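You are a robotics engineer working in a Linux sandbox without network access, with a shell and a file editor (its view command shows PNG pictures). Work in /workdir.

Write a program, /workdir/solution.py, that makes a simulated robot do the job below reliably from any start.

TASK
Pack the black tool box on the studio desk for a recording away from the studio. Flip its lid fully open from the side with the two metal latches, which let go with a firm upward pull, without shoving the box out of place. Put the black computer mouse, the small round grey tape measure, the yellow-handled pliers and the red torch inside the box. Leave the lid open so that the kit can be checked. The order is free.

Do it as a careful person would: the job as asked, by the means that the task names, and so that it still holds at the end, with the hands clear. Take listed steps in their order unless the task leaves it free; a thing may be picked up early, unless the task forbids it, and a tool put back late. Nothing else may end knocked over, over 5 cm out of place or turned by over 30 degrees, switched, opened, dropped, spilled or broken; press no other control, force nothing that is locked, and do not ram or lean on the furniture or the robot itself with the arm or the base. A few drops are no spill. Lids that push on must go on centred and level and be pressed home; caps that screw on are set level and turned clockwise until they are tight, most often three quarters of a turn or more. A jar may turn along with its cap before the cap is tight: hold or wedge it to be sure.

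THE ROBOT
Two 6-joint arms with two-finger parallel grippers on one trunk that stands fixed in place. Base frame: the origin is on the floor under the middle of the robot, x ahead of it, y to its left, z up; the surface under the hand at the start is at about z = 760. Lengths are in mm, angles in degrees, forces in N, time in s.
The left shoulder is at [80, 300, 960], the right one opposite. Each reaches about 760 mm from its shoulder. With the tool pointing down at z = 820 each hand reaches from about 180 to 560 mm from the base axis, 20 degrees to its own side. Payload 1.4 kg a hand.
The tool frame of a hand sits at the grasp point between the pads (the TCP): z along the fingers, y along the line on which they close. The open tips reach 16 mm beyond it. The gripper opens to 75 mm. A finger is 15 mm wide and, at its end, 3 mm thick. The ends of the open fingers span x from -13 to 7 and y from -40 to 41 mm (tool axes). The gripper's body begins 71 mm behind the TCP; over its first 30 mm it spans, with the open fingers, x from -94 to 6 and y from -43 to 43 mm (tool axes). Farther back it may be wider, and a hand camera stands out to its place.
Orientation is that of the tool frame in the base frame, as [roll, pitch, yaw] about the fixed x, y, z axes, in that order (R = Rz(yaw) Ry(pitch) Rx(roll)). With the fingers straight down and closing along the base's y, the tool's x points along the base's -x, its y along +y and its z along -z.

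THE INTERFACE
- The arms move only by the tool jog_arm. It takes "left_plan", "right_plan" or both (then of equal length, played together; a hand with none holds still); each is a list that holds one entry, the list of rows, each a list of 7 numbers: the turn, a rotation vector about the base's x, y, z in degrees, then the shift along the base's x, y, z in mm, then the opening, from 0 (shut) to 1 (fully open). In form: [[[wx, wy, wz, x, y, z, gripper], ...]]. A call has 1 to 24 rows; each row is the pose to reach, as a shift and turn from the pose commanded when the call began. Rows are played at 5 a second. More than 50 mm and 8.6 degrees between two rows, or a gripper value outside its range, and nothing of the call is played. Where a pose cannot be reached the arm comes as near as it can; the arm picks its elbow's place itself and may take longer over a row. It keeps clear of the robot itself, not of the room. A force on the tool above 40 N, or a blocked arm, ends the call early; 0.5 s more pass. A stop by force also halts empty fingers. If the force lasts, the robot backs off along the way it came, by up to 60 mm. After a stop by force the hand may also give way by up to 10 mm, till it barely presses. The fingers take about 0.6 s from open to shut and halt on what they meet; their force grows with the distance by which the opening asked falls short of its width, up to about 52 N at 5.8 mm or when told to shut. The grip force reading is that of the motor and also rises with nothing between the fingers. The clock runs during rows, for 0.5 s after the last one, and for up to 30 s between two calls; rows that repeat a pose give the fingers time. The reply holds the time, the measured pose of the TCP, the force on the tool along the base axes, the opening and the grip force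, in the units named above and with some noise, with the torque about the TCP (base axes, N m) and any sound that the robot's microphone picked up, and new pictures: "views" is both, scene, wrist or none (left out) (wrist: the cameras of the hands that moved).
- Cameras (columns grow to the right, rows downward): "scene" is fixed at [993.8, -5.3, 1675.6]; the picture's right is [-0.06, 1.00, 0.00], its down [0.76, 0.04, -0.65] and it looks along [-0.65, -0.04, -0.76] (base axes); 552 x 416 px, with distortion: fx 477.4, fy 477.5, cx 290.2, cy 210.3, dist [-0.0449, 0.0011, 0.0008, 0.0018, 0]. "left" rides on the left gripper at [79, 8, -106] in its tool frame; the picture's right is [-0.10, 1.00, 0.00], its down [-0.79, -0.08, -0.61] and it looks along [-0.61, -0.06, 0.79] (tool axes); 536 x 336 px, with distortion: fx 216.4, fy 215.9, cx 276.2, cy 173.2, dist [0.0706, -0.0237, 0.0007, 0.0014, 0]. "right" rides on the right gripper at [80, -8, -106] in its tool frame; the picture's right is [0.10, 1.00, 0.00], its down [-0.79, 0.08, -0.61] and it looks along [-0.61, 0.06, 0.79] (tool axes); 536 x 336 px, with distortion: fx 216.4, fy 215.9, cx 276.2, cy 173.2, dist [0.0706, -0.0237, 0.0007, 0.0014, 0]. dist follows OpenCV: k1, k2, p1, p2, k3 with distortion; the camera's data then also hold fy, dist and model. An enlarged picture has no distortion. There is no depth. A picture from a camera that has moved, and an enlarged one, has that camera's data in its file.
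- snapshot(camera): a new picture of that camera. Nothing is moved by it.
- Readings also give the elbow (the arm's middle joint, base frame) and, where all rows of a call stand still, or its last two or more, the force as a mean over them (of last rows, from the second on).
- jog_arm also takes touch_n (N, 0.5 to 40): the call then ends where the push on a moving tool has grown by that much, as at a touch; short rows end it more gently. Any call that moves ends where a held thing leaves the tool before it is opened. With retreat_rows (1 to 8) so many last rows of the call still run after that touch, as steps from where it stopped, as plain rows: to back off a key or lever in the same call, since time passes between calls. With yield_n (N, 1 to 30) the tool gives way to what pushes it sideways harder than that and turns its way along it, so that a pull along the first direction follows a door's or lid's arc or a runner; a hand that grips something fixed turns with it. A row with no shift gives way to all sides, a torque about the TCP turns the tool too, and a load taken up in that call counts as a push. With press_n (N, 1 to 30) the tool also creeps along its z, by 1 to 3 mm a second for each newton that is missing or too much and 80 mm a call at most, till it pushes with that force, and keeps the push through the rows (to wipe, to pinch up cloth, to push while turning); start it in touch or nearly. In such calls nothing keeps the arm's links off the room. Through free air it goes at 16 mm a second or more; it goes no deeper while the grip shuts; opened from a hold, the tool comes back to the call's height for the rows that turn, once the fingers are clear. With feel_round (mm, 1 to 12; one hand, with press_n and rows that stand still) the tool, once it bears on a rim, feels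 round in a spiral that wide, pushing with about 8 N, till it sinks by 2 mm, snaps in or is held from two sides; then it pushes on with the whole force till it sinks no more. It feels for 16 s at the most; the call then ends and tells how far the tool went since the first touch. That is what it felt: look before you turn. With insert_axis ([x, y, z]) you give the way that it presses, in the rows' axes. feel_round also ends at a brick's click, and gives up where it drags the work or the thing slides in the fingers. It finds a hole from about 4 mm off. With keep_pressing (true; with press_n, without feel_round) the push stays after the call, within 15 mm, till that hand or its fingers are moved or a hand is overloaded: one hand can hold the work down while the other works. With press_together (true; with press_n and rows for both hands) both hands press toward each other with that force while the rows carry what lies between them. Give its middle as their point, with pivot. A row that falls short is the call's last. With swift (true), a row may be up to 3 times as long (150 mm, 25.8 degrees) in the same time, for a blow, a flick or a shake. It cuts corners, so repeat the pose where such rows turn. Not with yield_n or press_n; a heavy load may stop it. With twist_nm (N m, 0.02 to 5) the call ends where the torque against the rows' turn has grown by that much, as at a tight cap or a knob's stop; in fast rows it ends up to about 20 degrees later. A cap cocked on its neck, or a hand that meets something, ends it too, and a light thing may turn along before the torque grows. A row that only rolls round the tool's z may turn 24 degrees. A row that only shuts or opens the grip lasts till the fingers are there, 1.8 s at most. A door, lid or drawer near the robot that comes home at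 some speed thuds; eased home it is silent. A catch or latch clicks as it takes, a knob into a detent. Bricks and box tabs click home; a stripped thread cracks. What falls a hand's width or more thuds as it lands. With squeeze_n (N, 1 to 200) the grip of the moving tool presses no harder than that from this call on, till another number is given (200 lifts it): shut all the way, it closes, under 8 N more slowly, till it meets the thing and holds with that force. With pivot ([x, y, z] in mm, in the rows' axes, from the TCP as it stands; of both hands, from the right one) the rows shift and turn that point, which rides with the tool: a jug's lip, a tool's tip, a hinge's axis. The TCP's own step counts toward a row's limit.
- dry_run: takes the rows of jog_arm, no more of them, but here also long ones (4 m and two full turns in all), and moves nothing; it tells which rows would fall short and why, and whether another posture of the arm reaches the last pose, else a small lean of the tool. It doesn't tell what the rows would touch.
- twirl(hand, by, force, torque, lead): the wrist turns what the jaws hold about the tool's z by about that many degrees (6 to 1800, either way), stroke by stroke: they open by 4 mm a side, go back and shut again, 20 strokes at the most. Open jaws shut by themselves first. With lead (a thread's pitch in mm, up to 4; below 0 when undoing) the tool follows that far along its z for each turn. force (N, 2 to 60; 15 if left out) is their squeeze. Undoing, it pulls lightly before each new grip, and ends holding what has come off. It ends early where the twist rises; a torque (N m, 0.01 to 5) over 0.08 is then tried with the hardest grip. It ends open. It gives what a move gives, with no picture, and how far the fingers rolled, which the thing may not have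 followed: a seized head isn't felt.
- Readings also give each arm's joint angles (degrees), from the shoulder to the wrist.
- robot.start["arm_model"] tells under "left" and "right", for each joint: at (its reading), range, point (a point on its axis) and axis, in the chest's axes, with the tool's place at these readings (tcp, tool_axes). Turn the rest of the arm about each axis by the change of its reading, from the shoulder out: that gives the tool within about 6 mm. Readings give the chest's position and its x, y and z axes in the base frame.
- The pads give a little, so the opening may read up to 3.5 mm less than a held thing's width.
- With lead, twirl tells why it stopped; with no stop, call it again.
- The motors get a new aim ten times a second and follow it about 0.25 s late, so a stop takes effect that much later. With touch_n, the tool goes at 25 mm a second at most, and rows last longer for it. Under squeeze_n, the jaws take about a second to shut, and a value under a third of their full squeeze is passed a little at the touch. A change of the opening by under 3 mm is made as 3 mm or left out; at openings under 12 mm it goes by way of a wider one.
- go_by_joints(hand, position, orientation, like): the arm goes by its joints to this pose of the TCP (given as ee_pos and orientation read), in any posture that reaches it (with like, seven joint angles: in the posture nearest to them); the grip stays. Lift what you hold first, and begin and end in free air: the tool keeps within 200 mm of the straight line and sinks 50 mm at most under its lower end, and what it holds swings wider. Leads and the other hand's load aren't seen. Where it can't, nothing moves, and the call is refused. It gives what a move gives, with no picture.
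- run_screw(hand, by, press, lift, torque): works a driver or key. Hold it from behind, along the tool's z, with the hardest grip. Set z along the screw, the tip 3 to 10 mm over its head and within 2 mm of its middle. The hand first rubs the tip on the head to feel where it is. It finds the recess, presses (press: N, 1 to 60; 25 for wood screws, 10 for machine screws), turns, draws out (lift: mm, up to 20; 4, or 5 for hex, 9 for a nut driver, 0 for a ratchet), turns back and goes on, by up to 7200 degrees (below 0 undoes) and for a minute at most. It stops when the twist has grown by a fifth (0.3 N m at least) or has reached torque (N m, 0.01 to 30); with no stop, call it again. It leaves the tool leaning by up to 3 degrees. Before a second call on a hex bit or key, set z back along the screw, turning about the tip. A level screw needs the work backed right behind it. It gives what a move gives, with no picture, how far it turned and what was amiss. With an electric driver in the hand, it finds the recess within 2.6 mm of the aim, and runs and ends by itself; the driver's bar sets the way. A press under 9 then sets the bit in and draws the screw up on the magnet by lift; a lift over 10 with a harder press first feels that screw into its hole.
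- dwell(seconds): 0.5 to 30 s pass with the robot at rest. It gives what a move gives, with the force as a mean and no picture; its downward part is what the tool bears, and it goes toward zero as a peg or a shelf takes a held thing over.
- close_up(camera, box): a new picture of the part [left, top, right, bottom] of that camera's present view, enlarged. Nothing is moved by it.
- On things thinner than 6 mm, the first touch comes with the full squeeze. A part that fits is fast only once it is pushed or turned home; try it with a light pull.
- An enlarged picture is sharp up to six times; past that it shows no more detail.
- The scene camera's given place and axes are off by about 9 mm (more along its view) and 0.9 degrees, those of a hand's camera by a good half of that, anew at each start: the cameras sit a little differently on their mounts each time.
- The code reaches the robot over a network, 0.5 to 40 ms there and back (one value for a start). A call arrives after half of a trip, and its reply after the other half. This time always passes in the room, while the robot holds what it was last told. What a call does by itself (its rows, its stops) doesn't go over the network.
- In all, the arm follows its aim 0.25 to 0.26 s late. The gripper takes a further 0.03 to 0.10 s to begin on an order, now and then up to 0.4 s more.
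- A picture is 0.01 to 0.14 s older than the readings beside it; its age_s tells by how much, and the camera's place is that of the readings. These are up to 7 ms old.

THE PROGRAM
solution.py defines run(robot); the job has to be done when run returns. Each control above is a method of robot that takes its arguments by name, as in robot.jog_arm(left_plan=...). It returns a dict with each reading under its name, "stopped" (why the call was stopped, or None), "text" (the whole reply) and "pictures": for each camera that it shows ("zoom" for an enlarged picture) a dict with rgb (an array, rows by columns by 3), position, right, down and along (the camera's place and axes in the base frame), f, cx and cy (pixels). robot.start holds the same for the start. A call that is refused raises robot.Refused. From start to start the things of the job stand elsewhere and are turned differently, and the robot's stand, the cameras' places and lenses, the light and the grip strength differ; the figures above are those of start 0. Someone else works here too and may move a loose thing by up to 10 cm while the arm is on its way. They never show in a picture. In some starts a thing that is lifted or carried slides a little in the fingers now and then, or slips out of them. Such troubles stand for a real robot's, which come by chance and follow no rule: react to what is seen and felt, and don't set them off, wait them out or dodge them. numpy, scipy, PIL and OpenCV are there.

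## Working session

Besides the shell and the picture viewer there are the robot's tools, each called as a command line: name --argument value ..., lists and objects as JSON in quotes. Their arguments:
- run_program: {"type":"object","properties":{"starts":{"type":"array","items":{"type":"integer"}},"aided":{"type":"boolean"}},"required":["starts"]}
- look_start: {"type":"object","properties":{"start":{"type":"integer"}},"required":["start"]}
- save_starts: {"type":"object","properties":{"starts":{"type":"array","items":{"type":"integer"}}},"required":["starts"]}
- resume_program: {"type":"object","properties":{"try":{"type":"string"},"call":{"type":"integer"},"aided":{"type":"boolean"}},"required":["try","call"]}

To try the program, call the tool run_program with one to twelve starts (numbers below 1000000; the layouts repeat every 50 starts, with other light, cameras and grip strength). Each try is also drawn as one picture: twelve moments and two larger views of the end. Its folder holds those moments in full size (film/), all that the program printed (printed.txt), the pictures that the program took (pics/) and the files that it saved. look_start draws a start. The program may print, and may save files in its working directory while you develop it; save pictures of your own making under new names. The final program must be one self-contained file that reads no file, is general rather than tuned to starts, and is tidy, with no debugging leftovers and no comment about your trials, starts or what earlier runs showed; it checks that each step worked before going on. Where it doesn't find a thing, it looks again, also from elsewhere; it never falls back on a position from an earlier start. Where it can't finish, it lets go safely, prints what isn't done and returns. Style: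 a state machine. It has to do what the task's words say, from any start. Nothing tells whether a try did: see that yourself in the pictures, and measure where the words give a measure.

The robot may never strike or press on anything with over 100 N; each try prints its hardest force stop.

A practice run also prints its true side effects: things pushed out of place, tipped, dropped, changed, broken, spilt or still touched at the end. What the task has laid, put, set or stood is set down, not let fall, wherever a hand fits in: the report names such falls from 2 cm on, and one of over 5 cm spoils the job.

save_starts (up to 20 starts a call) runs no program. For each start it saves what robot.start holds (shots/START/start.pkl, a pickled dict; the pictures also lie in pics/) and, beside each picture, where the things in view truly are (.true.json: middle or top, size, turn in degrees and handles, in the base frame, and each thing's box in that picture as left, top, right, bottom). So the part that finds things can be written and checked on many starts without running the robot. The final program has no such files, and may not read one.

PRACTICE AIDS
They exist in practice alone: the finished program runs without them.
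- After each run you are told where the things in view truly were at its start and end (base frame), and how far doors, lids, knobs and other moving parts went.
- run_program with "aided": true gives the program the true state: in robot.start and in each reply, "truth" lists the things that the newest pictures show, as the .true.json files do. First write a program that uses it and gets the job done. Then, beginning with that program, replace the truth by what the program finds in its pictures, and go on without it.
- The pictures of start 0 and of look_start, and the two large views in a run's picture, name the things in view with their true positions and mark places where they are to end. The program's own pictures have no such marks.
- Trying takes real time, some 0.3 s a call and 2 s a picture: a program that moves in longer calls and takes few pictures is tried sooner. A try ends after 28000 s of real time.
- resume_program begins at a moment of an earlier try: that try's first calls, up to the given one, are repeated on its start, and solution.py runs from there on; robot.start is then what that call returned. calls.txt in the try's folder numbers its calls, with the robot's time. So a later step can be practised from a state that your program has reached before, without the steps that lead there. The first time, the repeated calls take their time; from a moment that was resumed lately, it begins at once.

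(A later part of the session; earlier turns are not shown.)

View /workdir/view/v.png

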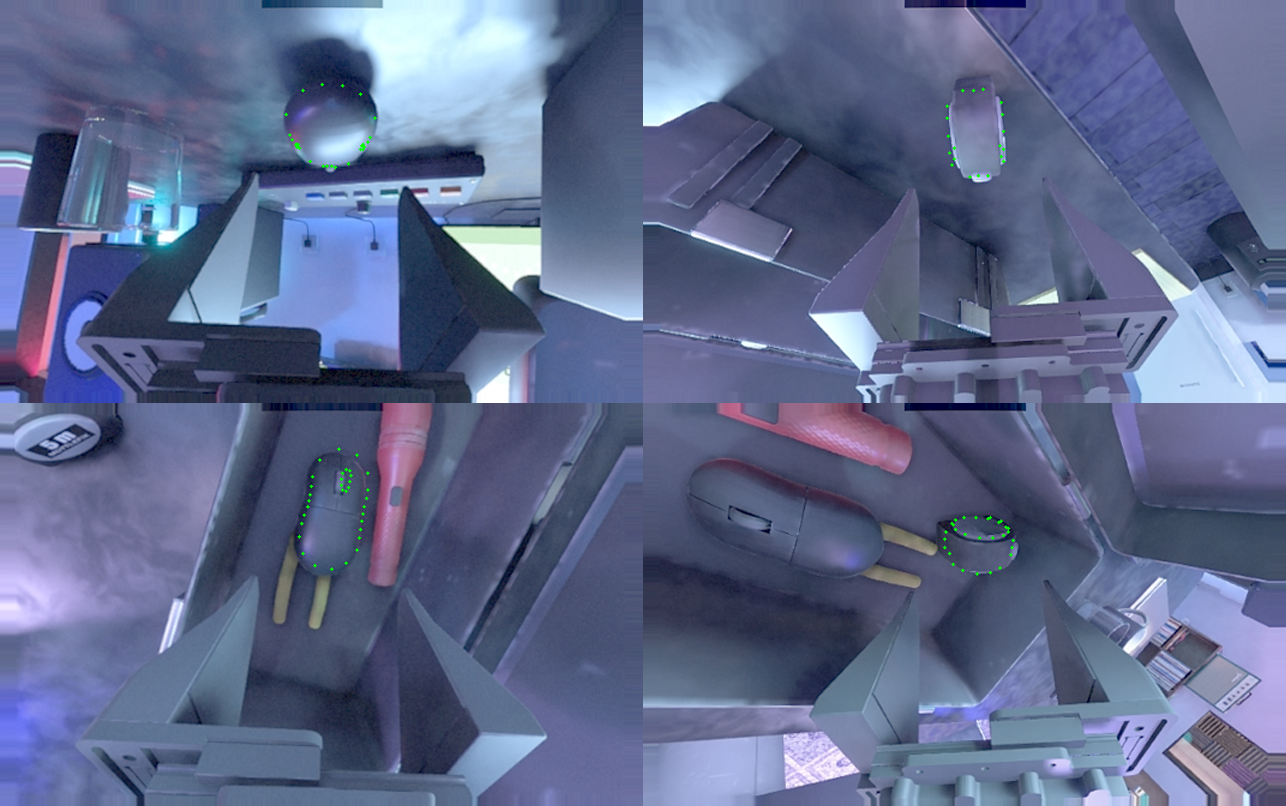

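```bash
cd /workdir && ls && ls dev && wc -l dev/p*.py && cat dev/build.sh
```

```text
dev
pics
runs
shots
solution.py
start0
view
boxP.pkl
build.sh
common.py
data.py
dry.py
fake.py
feas.py
feas2.py
kin.py
lib0.py
mkck.py
mkstate.py
mont.py
off.py
ov_arm.py
p1_kin.py
p2_eye.py
p2b_cal.py
p2c_find.py
p3_arm.py
p4_box.py
p5_things.py
p6_job.py
probe_bot.py
probe_latch.py
sfm.py
sim.py
sim2.py
state.py
t1.py
t10.py
t11.py
t12.py
t13.py
t14.py
t15.py
t16.py
t17.py
t18.py
t19.py
t2.py
t20.py
t21.py
t22.py
t23.py
t24.py
t25.py
t3.py
t30.py
t31.py
t32.py
t33.py
t34.py
t35.py
t36.py
t37.py
t38.py
t39.py
t4.py
t40.py
t41.py
t42.py
t43.py
t44.py
t5.py
t6.py
t7.py
t8.py
t9.py
tail_lid.py
tail_log.py
tail_res.py
x1.py
x2.py
x3.py
x4.py
x5.py
x6.py
x7.py
x7lib.py
x8.py
x9.py
  303 dev/p1_kin.py
  130 dev/p2_eye.py
   98 dev/p2b_cal.py
  133 dev/p2c_find.py
  149 dev/p3_arm.py
  221 dev/p4_box.py
  221 dev/p5_things.py
  389 dev/p6_job.py
   51 dev/probe_bot.py
   40 dev/probe_latch.py
 1735 total
#!/bin/sh
# usage: build.sh [dev tails...]
cd /workdir/dev; cat p1_kin.py p2_eye.py p2b_cal.py p2c_find.py p3_arm.py p4_box.py $(ls p5_*.py 2>/dev/null) p6_job.py "$@" > ../solution.py
```

```bash
cd /workdir/dev && cat p6_job.py
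```

```text
# ----------------------------------------------------------------- the job

SURVEY = np.array([[-25, 30, 70, 75, 40, 75], [-40, 10, 95, 65, 35, 110], [-35, -5, 110, 80, 35, 100],
                   [50, 20, 70, 80, -5, 60], [30, 30, 35, 80, 30, 100], [40, -40, 115, 65, 10, 40],
                   [-20, -40, 95, 75, 20, -75], [45, 5, 105, 45, -35, -95], [55, 10, 95, 60, -40, -110],
                   [30, 30, 65, 75, -30, -65]], float)
PARK = np.array([-30, -10, 90, 75, 0, 0], float)
FIXED = [DESK_TOP, CHEST, MAST]
UNSEEN = Solid([700, 0, DESK], [520, 900, 215])
CAMERA, SIGHT = np.array([80.0, 0.0, -106.0]), unit([-0.33, 0.0, 0.94])
LID_WEIGHT, BAR_LOST = 6.0, 14.0


def own(side, q):
    """A posture of the right arm, mirrored for the left one."""
    return q * np.array([-SIDES[side], 1, 1, 1, -SIDES[side], -SIDES[side]])


class Job:
    """The state machine: each state is a method that returns the name of the next one."""

    def __init__(self, robot):
        self.robot = robot
        self.arms = {side: Arm(robot, side) for side in SIDES}
        self.arms["right"].other, self.arms["left"].other = self.arms.values()
        self.things = [Thing(kind) for kind in KINDS]
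        self.views, self.bystanders, self.box, self.home, self.tries = [], [], None, None, 0
        self.reach, self.move = None, None

    # -- helpers

    def room(self, but=None):
        """What stands still, without the box."""
        return FIXED + self.bystanders + [solid for thing in self.things if thing is not but and not thing.held
                                          for solid in thing.solids()]

    def around(self, arm):
        """Everything that an arm keeps clear of on its way."""
        return self.room() + self.box.solids() + arm.other.solids()

    def go(self, arm, q, margin=35.0):
        if not arm.travel(q, self.around(arm), margin):
            raise Failed("the %s arm met something on its way" % arm.side)

    def park(self, arm):
        self.go(arm, own(arm.side, PARK))

    # -- looking round

    def survey(self):
        high = FIXED + [UNSEEN]
        for arm in self.arms.values():
            self.views.append(View(arm.side, self.robot.start))
            tcp = arm.pose[0]
            arm.straight(np.append(tcp[:2], max(tcp[2], DESK + 235)), step=30)
            arm.travel(own(arm.side, PARK), high)
        for arm in self.arms.values():
            for q in SURVEY:
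                arm.travel(own(arm.side, q), high + arm.other.solids(), 20)
                self.views.append(arm.look())
            arm.travel(own(arm.side, PARK), high + arm.other.solids(), 20)
        matches = calibrate(self.views, {side: arm.calibration for side, arm in self.arms.items()})
        for arm in self.arms.values():
            arm.goal = arm.goal + arm.calibration.values[:6]
        place, score = BOX_LOOK.locate(self.views, (330, -250), (760, 350), tries=3)[0]
        both = place + np.array([[0, 0, 0], [0, 0, 180]])
        self.box = Box(both[agreement(LATCH_EDGES, "grey", 0.6, self.views, *frames(both)).argmax()])
        self.home = self.box.place.copy()
        note("matches", matches, "box", self.box.place, round(score, 2))  #D
        for thing in self.things:
            thing.place, score = thing.kind.look.locate(self.views, *REGION, self.box.solids())[0]
            note(thing.kind.name, thing.place, round(score, 2))  #D
        for look, count, height, radius in ((BOTTLE_LOOK, 1, 215, 36), (CUP_LOOK, 2, 95, 45)):
            for place, score in look.locate(self.views, (300, -650), (740, 600), self.box.solids() + self.bystanders, tries=16)[:count]:
                if score > 0.33:
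                    self.bystanders.append(Solid([*place[:2], DESK], (0, 0, height - 0.6 * radius), radius=radius))
                    note("bystander", height, place[:2], round(score, 2))  #D
        return "unlatch"

    def look_at(self, arms, point, distance, screens, earlier):
        """A picture of a point, by the arm that sees it best and from another side than `earlier` views."""
        def score(q):
            tcp, axes, _ = forward(arm.side, q)
            eye = tcp + apply(axes, CAMERA)
            ray = unit(point - eye)
            value = -1.5 * np.degrees(np.arccos(np.clip((ray * apply(axes, SIGHT)).sum(1), -1, 1)))
            value -= 0.15 * abs(np.linalg.norm(point - eye, axis=1) - distance) + 60 * np.maximum(ray[:, 2] + 0.8, 0)
            value -= 0.06 * np.linalg.norm((q - arm.goal) * Q_WEIGHT, axis=1) + 80 * sum(s.hides(eye, point) for s in screens)
            value -= sum(60 * np.maximum(0.5 - np.linalg.norm(ray - unit(point - view.position), axis=1), 0) for view in earlier)
            return value + 2 * room_and_gap(arm.side, q, arm.balls, solids, 40)

        plans = []
        for arm in arms:
            solids = self.around(arm)
            plans.append((*search(score, Q_LOW + 12, Q_HIGH - 12, 3000, 7), arm))
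        q, _, arm = max(plans, key=lambda plan: plan[1])
        self.go(arm, q)
        return arm.look()

    def find_box(self):
        """Look at the box and correct its place and its lid's angle."""
        views = []
        for reach in (25, 110, 110):
            for arm in self.arms.values():
                screens = [Box.block(self.box.lid_frame(self.box.angle), (0, 0, 150), (260, 140, 30))] * (self.box.angle > 45)
                views.append(self.look_at([arm], self.box.frame[0] + 110 * UP, 450, screens, views))
            state, score = max((self.box.fit(views, reach, angles) for angles in ((0, 4), (80, 108))), key=lambda fit: fit[1])
            note("box fit", state[:3] - self.box.place, state[3], score)  #D
            if score > 0.33 and np.linalg.norm(state[:2] - self.box.place[:2]) < 0.8 * reach:
                self.box.place, self.box.angle = state[:3], state[3]
                return
        raise Failed("the box is not where it was")

    # -- the lid

    def take_bar(self, lift):
        """Grip the carry bar, and note how the hand then lies in the box's frame."""
        arm = self.arms[lift.side]
        arm.opening = 45.0
        self.go(arm, lift.posture(0, 30))
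        arm.settle()
        arm.straight(*lift.poses(self.box.angle), step=6)
        arm.weight, arm.opening, arm.squeeze = -5.0, 0.0, 200
        arm.play([arm.goal] * 5)
        arm.weight = 0.0
        if not BAR_LOST < arm.width < 30:
            raise Failed("the carry bar is not in the hand")
        origin, axes = self.box.frame
        self.box.place[:2] += (arm.miss @ axes[:, 1]) * axes[:2, 1]
        lift.held = (arm.pose[0] - self.box.frame[0]) @ axes, axes.T @ arm.pose[1]
        note("bar", arm.side, arm.width, "miss", arm.miss @ self.box.frame[1])  #D
        return arm

    def leave_bar(self, arm, lift, angle):
        arm.grip(45)
        arm.weight, arm.trim = 0.0, np.zeros(6)
        arm.straight(*lift.poses(angle, 30))

    def has_risen(self, arm, lift, height):
        return arm.width > BAR_LOST and arm.pose[0][2] > DESK + lift.held[0][2] + height

    def pull_bar(self, arm, lift):
        """Pull the bar up harder and harder, short of lifting the box; True if the lid comes."""
        for arm.weight in (11, 14, 17, 19, 21):
            arm.play([arm.goal] * 2)
            note("  pull", arm.weight, "rise", round(arm.pose[0][2] - DESK - lift.held[0][2]), arm.width, level=1 if arm.weight > 20 else 2)  #D
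            if self.has_risen(arm, lift, 18 + 5 * self.tries):
                return True
        return False

    def set_back(self, arm, lift):
        """Lower the bar over the box's own place, which draws the box back there."""
        if arm.width < BAR_LOST:
            return False
        tcp, axes = pose_of(Box(self.home).frame, *lift.held)
        rest = inverse(arm.side, tcp + 5 * UP, axes, nearest=True)
        arm.weight, arm.trim = 2.0, np.zeros(6)
        arm.follow(joint_line(arm.q, rest), 6)
        for _ in range(8):
            if np.linalg.norm(arm.miss[:2]) < 4 or arm.width < BAR_LOST:
                break
            arm.trim = np.clip(arm.trim + 0.6 * (rest - arm.q), -8, 8)
            arm.play([rest] * 2)
        arm.trim = np.zeros(6)
        arm.play([arm.q] * 2)
        if arm.width > BAR_LOST:
            self.box.place = self.home + np.append((arm.pose[0] - tcp)[:2], rotvec(arm.pose[1] @ axes.T)[2])
        return arm.width > BAR_LOST

    def plan_unlatch(self):
        plans = []
        for (side, arm), style in itertools.product(self.arms.items(), (Flick, Knock)):
            lift = max((Lift(self.box, side, angle, self.room(), style.LEAN) for angle in (18, 8)),
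                       key=lambda lift: min(lift.value, 5) + 0.4 * lift.angle)
            if lift.value > -15:
                holder = arm.solids(lift.posture(0)) + arm.solids(lift.posture(lift.angle))
                plans.append((lift, style(self.box, arm.other.side, self.room() + holder)))
        if not plans:
            raise Failed("the carry bar is out of reach")
        return max(plans, key=lambda plan: min(plan[0].value, 0) + 0.2 * plan[0].value + plan[1].value)

    def jolt(self, arm, lift, blow):
        """The stroke, with a tug on the bar; then the holding hand goes with the lid and the other one draws back."""
        helper = arm.other
        first, second, tug, bite = blow.LEVELS[min(self.tries, len(blow.LEVELS) - 1)]
        helper.follow(joint_line(helper.goal, blow.posture(-blow.RUN_UP, bite)), 12)
        helper.settle()
        pulls = [arm.order(arm.goal, arm.weight * UP + tug * self.box.lid_frame(45)[1][:, 2]),
                 arm.order(lift.posture(lift.angle), self.box.lid_load(lift.angle))]
        jog({arm: pulls, helper: [helper.order(blow.posture(run, bite)) for run in (first, second)]}, swift=True)
        watch(self, "blow", first, second, tug, bite, "width", arm.width)  #D
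        if second > 0:
            helper.straight(forward(helper.side, helper.goal)[0] - 60 * self.box.frame[1][:, 1], step=20)
        else:
            helper.follow(joint_line(helper.goal, blow.posture(-blow.RUN_UP)), 25)

    def unlatch(self):
        """One try: one hand pulls on the carry bar, and where that is not enough the other one jolts the box."""
        lift, blow = self.plan_unlatch()
        note("lift", lift.side, lift.angle, lift.choice, round(lift.value), type(blow).__name__, blow.choice, round(blow.value), "give", blow.stroke(blow.choice)[2])  #D
        helper = self.arms[blow.side]
        self.park(helper.other)
        helper.opening = 0.0
        self.go(helper, blow.posture(10 - blow.RUN_UP, -15), 25)
        arm = self.take_bar(lift)
        free = self.pull_bar(arm, lift)
        watch(self, "pulled", free)  #D
        if not free and arm.width > BAR_LOST:
            self.jolt(arm, lift, blow)
            free = self.has_risen(arm, lift, 1.2 * lift.angle)
            watch(self, "drawn back", free, round(arm.pose[0][2] - DESK - lift.held[0][2]))  #D
        self.tries += 1
        self.set_back(arm, lift)
        self.leave_bar(arm, lift, 0)
        watch(self, "set back", self.box.place - self.home)  #D
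        helper.opening = OPEN
        self.find_box()
        return "open_lid" if free or self.box.angle > 1.5 else "unlatch"

    def plan_lid(self):
        room = self.room()
        plans = [(Lift(self.box, side, 103, room + arm.other.solids(own(arm.other.side, PARK))), None) for side, arm in self.arms.items()]
        for angle in (20, 14, 9):
            if max(lift.value for lift, _ in plans) > 6:
                break
            for side, arm in self.arms.items():
                lift = Lift(self.box, side, angle, room)
                if lift.value > -10:
                    holder = arm.solids(lift.posture(0)) + arm.solids(lift.posture(angle))
                    push = Push(self.box, arm.other.side, angle, room, holder)
                    lift.value = min(lift.value, push.value + 6)
                    plans.append((lift, push))
        return max(plans, key=lambda plan: plan[0].value)

    def swing_lid(self, arm, lift, start, end):
        angles = np.linspace(start, end, int((end - start) / 3.5) + 2)[1:]
        jog({arm: [arm.order(lift.posture(angle), self.box.lid_load(angle)) for angle in angles]})

    def open_lid(self):
        lift, push = self.plan_lid()
        note("lift", lift.side, lift.angle, lift.choice, round(lift.value), push and (push.choice, round(push.value)))  #D
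        helper = self.arms[lift.side].other
        self.park(helper)
        if push:
            self.park(helper.other)
            helper.opening = 0.0
            self.go(helper, push.posture(push.first, 70))
            helper.settle()
        arm = self.take_bar(lift)
        arm.squeeze = 20
        first = min(lift.angle, 20)
        self.swing_lid(arm, lift, 2, first)
        watch(self, "lifted", arm.width, arm.miss @ self.box.frame[1], round(arm.pose[0][2] - DESK - lift.held[0][2]))  #D
        if not self.has_risen(arm, lift, 0.8 * first):
            self.set_back(arm, lift)
            self.leave_bar(arm, lift, 0)
            return "unlatch"
        self.swing_lid(arm, lift, first, lift.angle)
        if push:
            helper.straight(*push.poses(push.first), step=10)
            helper.weight = LID_WEIGHT / 3
            helper.play(push.posture(np.linspace(push.first, push.wedge, 4)))
            watch(self, "under", helper.miss @ self.box.frame[1])  #D
        self.leave_bar(arm, lift, lift.angle)
        self.box.angle = lift.angle if push else Box.WIDE_OPEN
        self.park(arm)
        watch(self, "left")  #D
        if push:
            helper.play(push.posture(np.arange(push.wedge, push.LAST, 2.5)))
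            watch(self, "pushed", helper.miss @ self.box.frame[1])  #D
            helper.weight, helper.opening = 0.0, OPEN
            helper.straight(*push.poses(push.LAST, 50))
            self.box.angle = Box.WIDE_OPEN
            self.park(helper)
        self.find_box()
        watch(self, "end")  #D
        return "choose" if self.box.angle > 98 else "open_lid"

    # -- the things

    def plan_move(self, thing):
        """The next move for a thing: into the box, or first to a spot from which that goes better."""
        opened, room = Box(self.box.place, Box.WIDE_OPEN), self.room(thing)
        self.reach = self.reach or {side: Reach(opened, side, FIXED + self.bystanders) for side in SIDES}
        packed = [solid for other in self.things if other.packed and other is not thing for solid in other.solids()]

        def packings(anywhere):
            return [Packing(thing, side, room, opened, self.reach[side], packed, anywhere) for side in SIDES]

        plans = [(packing.value, packing) for packing in packings(False)]
        direct = max(value for value, _ in plans)
        for packing, side in itertools.product(packings(True) if direct < 8 else (), SIDES):
            if packing.value > direct + 8:
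                staging = Staging(thing, side, room + self.box.solids(), packing)
                plans.append((packing.value + min(staging.value - 10, 0) - 8, staging))
        return max(plans, key=lambda plan: plan[0])[1]

    def choose(self):
        """Plan the next move."""
        for thing in self.things:
            if not thing.packed:
                self.move = self.plan_move(thing)
                note(thing.kind.name, type(self.move).__name__, self.move.side, self.move.choice, self.move.value, "fall", self.move.target(self.move.choice)[2])  #D
                return "pick"
        return "finish"

    def pick(self):
        """Hover over the thing, make sure that it still lies there, and take it."""
        move = self.move
        thing, kind, arm, hover = move.thing, move.kind, self.arms[move.side], move.choice[4]
        self.park(arm.other)
        arm.opening = OPEN
        self.go(arm, inverse(arm.side, *backed(*move.hold(), hover), nearest=True))
        arm.settle(3)
        view = arm.look()
        place, score = kind.look.refine([view], np.tile(thing.place, (4, 1)))[0]
        note("  hover", place - thing.place, score, truth(self, thing, place))  #D
        if score < kind.near or np.linalg.norm(place - thing.place) > 18:
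            return "find"
        thing.place, arm.opening = place, kind.opening
        arm.straight(*backed(*move.hold(), 30), step=15)
        arm.settle()
        arm.straight(*move.hold(), step=8)
        note("  down", arm.miss @ arm.pose[1])  #D
        if np.linalg.norm(arm.miss) > 9:
            raise Failed("the fingers met something over the " + kind.name)
        arm.weight, arm.opening, arm.squeeze = -3.0 * (kind is PLIERS), 0.0, 30
        arm.play([arm.goal] * 7)
        note("  grip", arm.width, arm.miss @ arm.pose[1])  #D
        if abs(arm.width - kind.width) > 9:
            raise Failed("the %s is not in the hand" % kind.name)
        arm.weight, arm.load = kind.weight, np.c_[move.load(move.choice), kind.balls[:, 3]]
        thing.held = True
        arm.straight(*backed(*move.hold(), hover))
        note("  up", arm.width, truth(self, thing))  #D
        return "put"

    def put(self):
        """Carry the thing to its place, set it down and draw the hand back."""
        move = self.move
        thing, kind, arm = move.thing, move.kind, self.arms[move.side]
        tcp, axes, _ = move.target(move.choice)
        way = [backed(tcp, axes, *step) for step in move.WAY_OUT]
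        self.go(arm, inverse(arm.side, *way[-1], nearest=True))
        arm.settle()
        note("  over", arm.width, truth(self, thing))  #D
        arm.straight(*way[1], step=12)
        arm.settle(2.5)
        arm.straight(tcp - 3 * UP, axes, step=6)
        note("  set", arm.width, arm.miss, truth(self, thing))  #D
        if np.linalg.norm(arm.miss) > 40 or arm.width < kind.width - 12:
            raise Failed("the %s did not get to its place" % kind.name)
        origin, turned = pose_of(arm.pose, *relative(move.grip(move.choice)))
        arm.weight = 0.0
        arm.opening = min(arm.width + 13, OPEN)
        arm.play([arm.goal] * 4)
        thing.place, thing.held = np.append(origin[:2], np.degrees(np.arctan2(turned[1, 0], turned[0, 0]))), False
        thing.packed, arm.load = isinstance(move, Packing), np.zeros((0, 4))
        arm.straight(*way[1], step=8)
        arm.straight(*way[-1], step=20)
        note("  left", truth(self, thing, thing.place))  #D
        return "check"

    def check(self):
        """See that the thing lies where it was put."""
        thing, arm = self.move.thing, self.arms[self.move.side]
        arm.opening, views = OPEN, []
        for _ in range(2):
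            views.append(self.look_at([arm], thing.frame[0] + 15 * UP, 280, self.box.solids(), views))
            found = thing.kind.look.locate(views, thing.place[:2] - 60, thing.place[:2] + 60, self.box.solids(), thing.frame[0][2], 12)
            note("  check", found[0][0] - thing.place, found[0][1], found[-1][1], truth(self, thing, found[0][0]))  #D
        return "choose"

    def finish(self):
        for arm in self.arms.values():
            self.park(arm)
        return "done"


def run(robot):
    job, state = Job(robot), "survey"
    job, state = resumed(job, state)  #D
    while state != "done":
        checkpoint(job, state)  #D
        if job.tries > 6: break  #D
        state = getattr(job, state)()
    checkpoint(job, state)  #D
```

```bash
cd /workdir/dev && cat p5_things.py
```

```text
# -------------------------------------------------------------- the things

class Kind:
    """A kind of thing: its look, the score that shows it is there, its bulk and how it is gripped.

    The grip is `width` wide, at `height`, within `along` of the middle, and may lean sideways by `lean`.
    """

    def __init__(self, name, look, sure, balls, width, height, along, lean, weight):
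        self.name, self.look, self.sure, self.balls = name, look, sure, np.array(balls, float)
        self.width, self.height, self.along, self.lean, self.weight = width, height, along, lean, weight
        self.opening, self.near = min(width + 26, OPEN), 0.2


PLIERS = Kind("pliers", Look(pliers_shape(), "yellow"), 0.63,
              [(x, y, 8, 8) for x in (-78, -50, -22, 6) for y in (-20, 20)] + [(x, 0, 8, 8) for x in (35, 58, 80)],
              46, 8, (-12, 8), 4, 2.0)
TORCH = Kind("torch", Look(torch_shape(), "red"), 0.5,
             [(x, 0, 15 + (x + 70) / 30, 15) for x in (-68, -45, -22, 0, 22)] + [(45, 0, 22, 22), (64, 0, 22, 22)],
             31, 17, (-22, 14), 30, 1.7)
MOUSE = Kind("mouse", Look(mouse_shape(), clear=(78, 54)), 0.5,
             [(x, y, 19, 19) for x in (-37, -12, 12, 37) for y in (-12, 12)], 63, 17, (-10, 6), 8, 1.0)
TAPE = Kind("tape measure", Look(tape_shape(), clear=(58, 40)), 0.44,
            [(19 * np.cos(a), 0, 33.5 + 17 * np.sin(a), 16.5) for a in np.arange(8) * np.pi / 4], 32, 36, (-4, 4), 12, 1.5)
KINDS = [PLIERS, TORCH, MOUSE, TAPE]
REGION = (170, -560), (720, 440)


class Thing:
    """A thing of the kit and where it is thought to be."""

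    def __init__(self, kind):
        self.kind, self.place, self.held, self.packed = kind, None, False, False

    @property
    def frame(self):
        return np.append(self.place[:2], DESK + self.packed * Box.FLOOR), about(2, self.place[2])

    def solids(self):
        return [Balls(pose_of(self.frame, self.kind.balls[:, :3])[0], self.kind.balls[:, 3] + 1)]


def backed(tcp, axes, back, up=0.0):
    """A pose drawn back along the fingers and raised."""
    return tcp - axes[..., 2] * np.asarray(back)[..., None] + up * UP, axes


def comfort(count, checks):
    """A score for the least of several margins; a check is made only on rows that the earlier ones left some hope."""
    margin = np.full(count, 18.0)
    for check in checks:
        rows = np.flatnonzero(margin > -15)
        if len(rows):
            margin[rows] = np.minimum(margin[rows], check(rows))
        margin[margin <= -15] -= 5
    return np.interp(margin, (-400, -12, 0, 4, 12, 18), (-450, -60, -12, 4, 16, 20))


def hand_margin(side, tcp, axes, opening, solids):
    """The arm's room in mm at poses; the fingertips may come closer to things than the rest, and touch the desk."""
    hand = hand_balls(opening)
    tips = tcp[:, None] + hand[:12, :3] @ np.swapaxes(axes, 1, 2)
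    return np.minimum(room_and_gap(side, inverse(side, tcp, axes), hand[12:], solids),
                      gap(tips, hand[:12, 3], [solid for solid in solids if solid is not DESK_TOP]) + 5)


class Reach:
    """Poses (x, y, z in the box; yaw, tilt, lean) in which a hand gets deep into the open box."""

    LOW, HIGH = (-170, -75, 0, -190, -45, -50), (170, 75, 125, 190, 72, 50)

    def __init__(self, box, side, solids):
        def score(x):
            tcp, axes = self.pose(box, x)
            margin = hand_margin(side, tcp, axes, 55, solids + box.solids())
            return 2 * np.minimum(margin, 12) - 0.6 * np.maximum(x[:, 2], 20) - 0.1 * abs(x[:, 5])

        points = RANDOM.uniform(self.LOW, self.HIGH, (120000, 6))
        points = points[joint_room(inverse(side, *self.pose(box, points))) > -1][:6000]
        points = np.vstack([points, self.LOW])
        points = points[peaks(points, score(points), 35, 120)]
        points, values = polish(score, points, (20, 12, 14, 10, 9, 9), 8, 24, self.LOW, self.HIGH)
        self.points = points[values > values.max() - 22]

    @staticmethod
    def pose(box, x):
        return pose_of(box.frame, x[..., :3])[0], tool_axes(*x[..., 3:].T)


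class Move:
    """A way for one hand to take a thing and to set it down elsewhere.

    Its first choices are the grip: which way round, tilt, lean, place along the thing, and the height to look from.
    """

    WAY_OUT = ((0, 0), (22, 0), (22, 45))

    def __init__(self, thing, side, solids):
        self.thing, self.kind, self.side, self.solids = thing, thing.kind, side, solids
        self.low = (-1, -50, -self.kind.lean, self.kind.along[0], 35)
        self.high = (1, 62, self.kind.lean, self.kind.along[1], 90)
        self.choice, self.value, self.anywhere = None, -np.inf, False

    def grip(self, choices):
        """TCP and tool axes in the thing's frame."""
        flip, tilt, lean, along = choices.T[:4]
        axes = tool_axes(180 * (flip > 0), tilt, lean)
        point = np.multiply.outer(along, (1, 0, 0)) + self.kind.height * UP
        return backed(point, axes, straddle(point, axes, self.kind.width + 8, 1.5))

    def hold(self):
        return pose_of(self.thing.frame, *self.grip(self.choice))

    def load(self, choices):
        """Centres of the held thing's balls in the tool frame."""
        tcp, axes = self.grip(choices)
        return (self.kind.balls[:, :3] - tcp[..., None, :]) @ axes

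    def strain(self, choices):
        _, tilt, lean, along, hover = choices.T[:5]
        low, high = self.kind.along
        return ((tilt - 5) / 22) ** 2 + 4 * (lean / self.kind.lean) ** 2 + 8 * ((along - (low + high) / 2) / (high - low)) ** 2 + (90 - hover) / 20

    def pick_checks(self, frame, choices, solids):
        def check(rows, share, opening):
            return hand_margin(self.side, *backed(tcp[rows], axes[rows], share * choices[rows, 4]), opening, solids)

        tcp, axes = pose_of(frame, *self.grip(choices))
        return [functools.partial(check, share=share, opening=self.kind.opening if share < 1 else OPEN) for share in (0, 1, 0.5)]

    def place_checks(self, tcp, axes, load):
        def check(rows, back, up):
            at, turned = backed(tcp[rows], axes[rows], back, up)
            centres = at[:, None] + load[rows] @ np.swapaxes(turned, 1, 2)
            return np.minimum(hand_margin(self.side, at, turned, self.kind.width + 12, self.solids),
                              gap(centres, self.kind.balls[:, 3], hard) + 6)

        hard = [solid for solid in self.solids if isinstance(solid, Solid) and solid is not DESK_TOP]
        return [functools.partial(check, back=back, up=up) for back, up in self.WAY_OUT]

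    def picks(self, choices):
        return [] if self.anywhere else self.pick_checks(self.thing.frame, choices, self.solids)

    def seek(self, targets, low, high, spread):
        """Search all choices, starting from the given targets and from the grips that are within reach."""
        low, high = np.array(self.low + low, float), np.array(self.high + high, float)
        grips = RANDOM.uniform(self.low, self.high, (1500, 5))
        values = comfort(len(grips), self.picks(grips)) - self.strain(grips) / 2
        if values.max() > -45:
            grips = grips[values > values.max() - 16]
            points = np.clip(np.c_[grips[RANDOM.choice(len(grips), len(targets))], targets], low, high)
            spread = np.r_[0.3, 10, 0.3 * self.kind.lean, 6, 12, spread]
            points = points[peaks(points / spread, self.score(points), 3, 16)]
            points = polish(self.score, points, spread, 7, 36, low, high)[0]
            self.choice, self.value = climb(self.score, points, 0.5 * spread, 8, 4, 200, low, high)


class Packing(Move):
    """Into the open box; its further choices are the hand's pose there."""

    WAY_OUT = ((0, 0), (22, 0), (22, 50), (22, 110))

    def __init__(self, thing, side, solids, box, reach, packed, anywhere=False):
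        super().__init__(thing, side, solids + box.solids())
        self.box, self.packed, self.anywhere = box, packed, anywhere
        spread = np.array([14, 10, 8, 7, 7, 6])
        targets = reach.points[RANDOM.choice(len(reach.points), 4000)]
        targets = targets + RANDOM.normal(size=targets.shape) * spread * RANDOM.uniform(0, 1.5, (len(targets), 1))
        self.seek(targets, Reach.LOW, Reach.HIGH, spread)

    def target(self, choices):
        """The hand's pose, raised till the thing clears the box's floor and what lies there, and the thing's fall."""
        (tcp, axes), radii = Reach.pose(self.box, choices[..., 5:]), self.kind.balls[:, 3]
        centres = tcp[..., None, :] + self.load(choices) @ np.swapaxes(axes, -1, -2)
        floor = DESK + self.box.FLOOR
        rise = np.maximum((floor + radii - centres[..., 2]).max(-1), straddle(tcp, axes, self.kind.width + 8, floor) * -axes[..., 2, 2])
        for other in self.packed:
            offsets = other.centres - centres[..., None, :]
            overlap = (radii[:, None] + other.radii) ** 2 - (offsets[..., :2] ** 2).sum(-1)
            rise = np.maximum(rise, np.where(overlap > 0, offsets[..., 2] + np.sqrt(abs(overlap)), 0).max((-1, -2)))
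        return tcp + rise[..., None] * UP, axes, centres[..., 2].mean(-1) + rise - floor - self.kind.balls[:, 2].mean()

    def score(self, choices):
        tcp, axes, fall = self.target(choices)
        load, (origin, turned) = self.load(choices), self.box.frame
        inside = abs((tcp[:, None] + load @ np.swapaxes(axes, 1, 2) - origin) @ turned)[..., :2]
        checks = [lambda rows: (self.box.INSIDE - inside - self.kind.balls[:, 3:]).min((1, 2)) + 9]
        checks += self.place_checks(tcp, axes, load) + self.picks(choices)
        if self.kind is TAPE:
            fall = fall + np.interp(abs(choices[:, 10] - choices[:, 2]), (10, 25), (0, 17))
        cost = np.interp(fall, (0, 15, 34, 44, 200), (0, 6, 17, 32, 400))
        depth = 0.012 * abs(tcp[:, 1] - arm_base(self.side)[1])
        return comfort(len(choices), checks) - self.strain(choices) - cost + depth


class Staging(Move):
    """To a spot on the desk from which a packing move can take it; its further choices are that place."""

    def __init__(self, thing, side, solids, packing):
        super().__init__(thing, side, solids)
        self.packing = packing
        low, high = (235, -420, -190), (600, 300, 190)
        self.seek(RANDOM.uniform(low, high, (9000, 3)), low, high, (20, 20, 12))

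    def spot(self, choices):
        return np.concatenate([choices[..., 5:7], DESK + 0 * choices[..., 7:]], -1), about(2, choices[..., 7])

    def target(self, choices):
        return (*pose_of(self.spot(choices), *self.grip(choices)), 0.0)

    def score(self, choices):
        (origin, turned), packing = self.spot(choices), self.packing
        centres = origin[:, None] + self.kind.balls[:, :3] @ np.swapaxes(turned, 1, 2)
        others = [solid for solid in packing.solids + self.solids if solid is not DESK_TOP]
        checks = [lambda rows: gap(centres, self.kind.balls[:, 3], others) - 8]
        checks += packing.pick_checks((origin, turned), np.tile(packing.choice, (len(choices), 1)), packing.solids)
        checks += self.place_checks(*self.target(choices)[:2], self.load(choices))
        checks += self.picks(choices)
        return comfort(len(choices), checks) - self.strain(choices) - 0.008 * np.linalg.norm(choices[:, 5:7] - self.thing.place[:2], axis=1)
```

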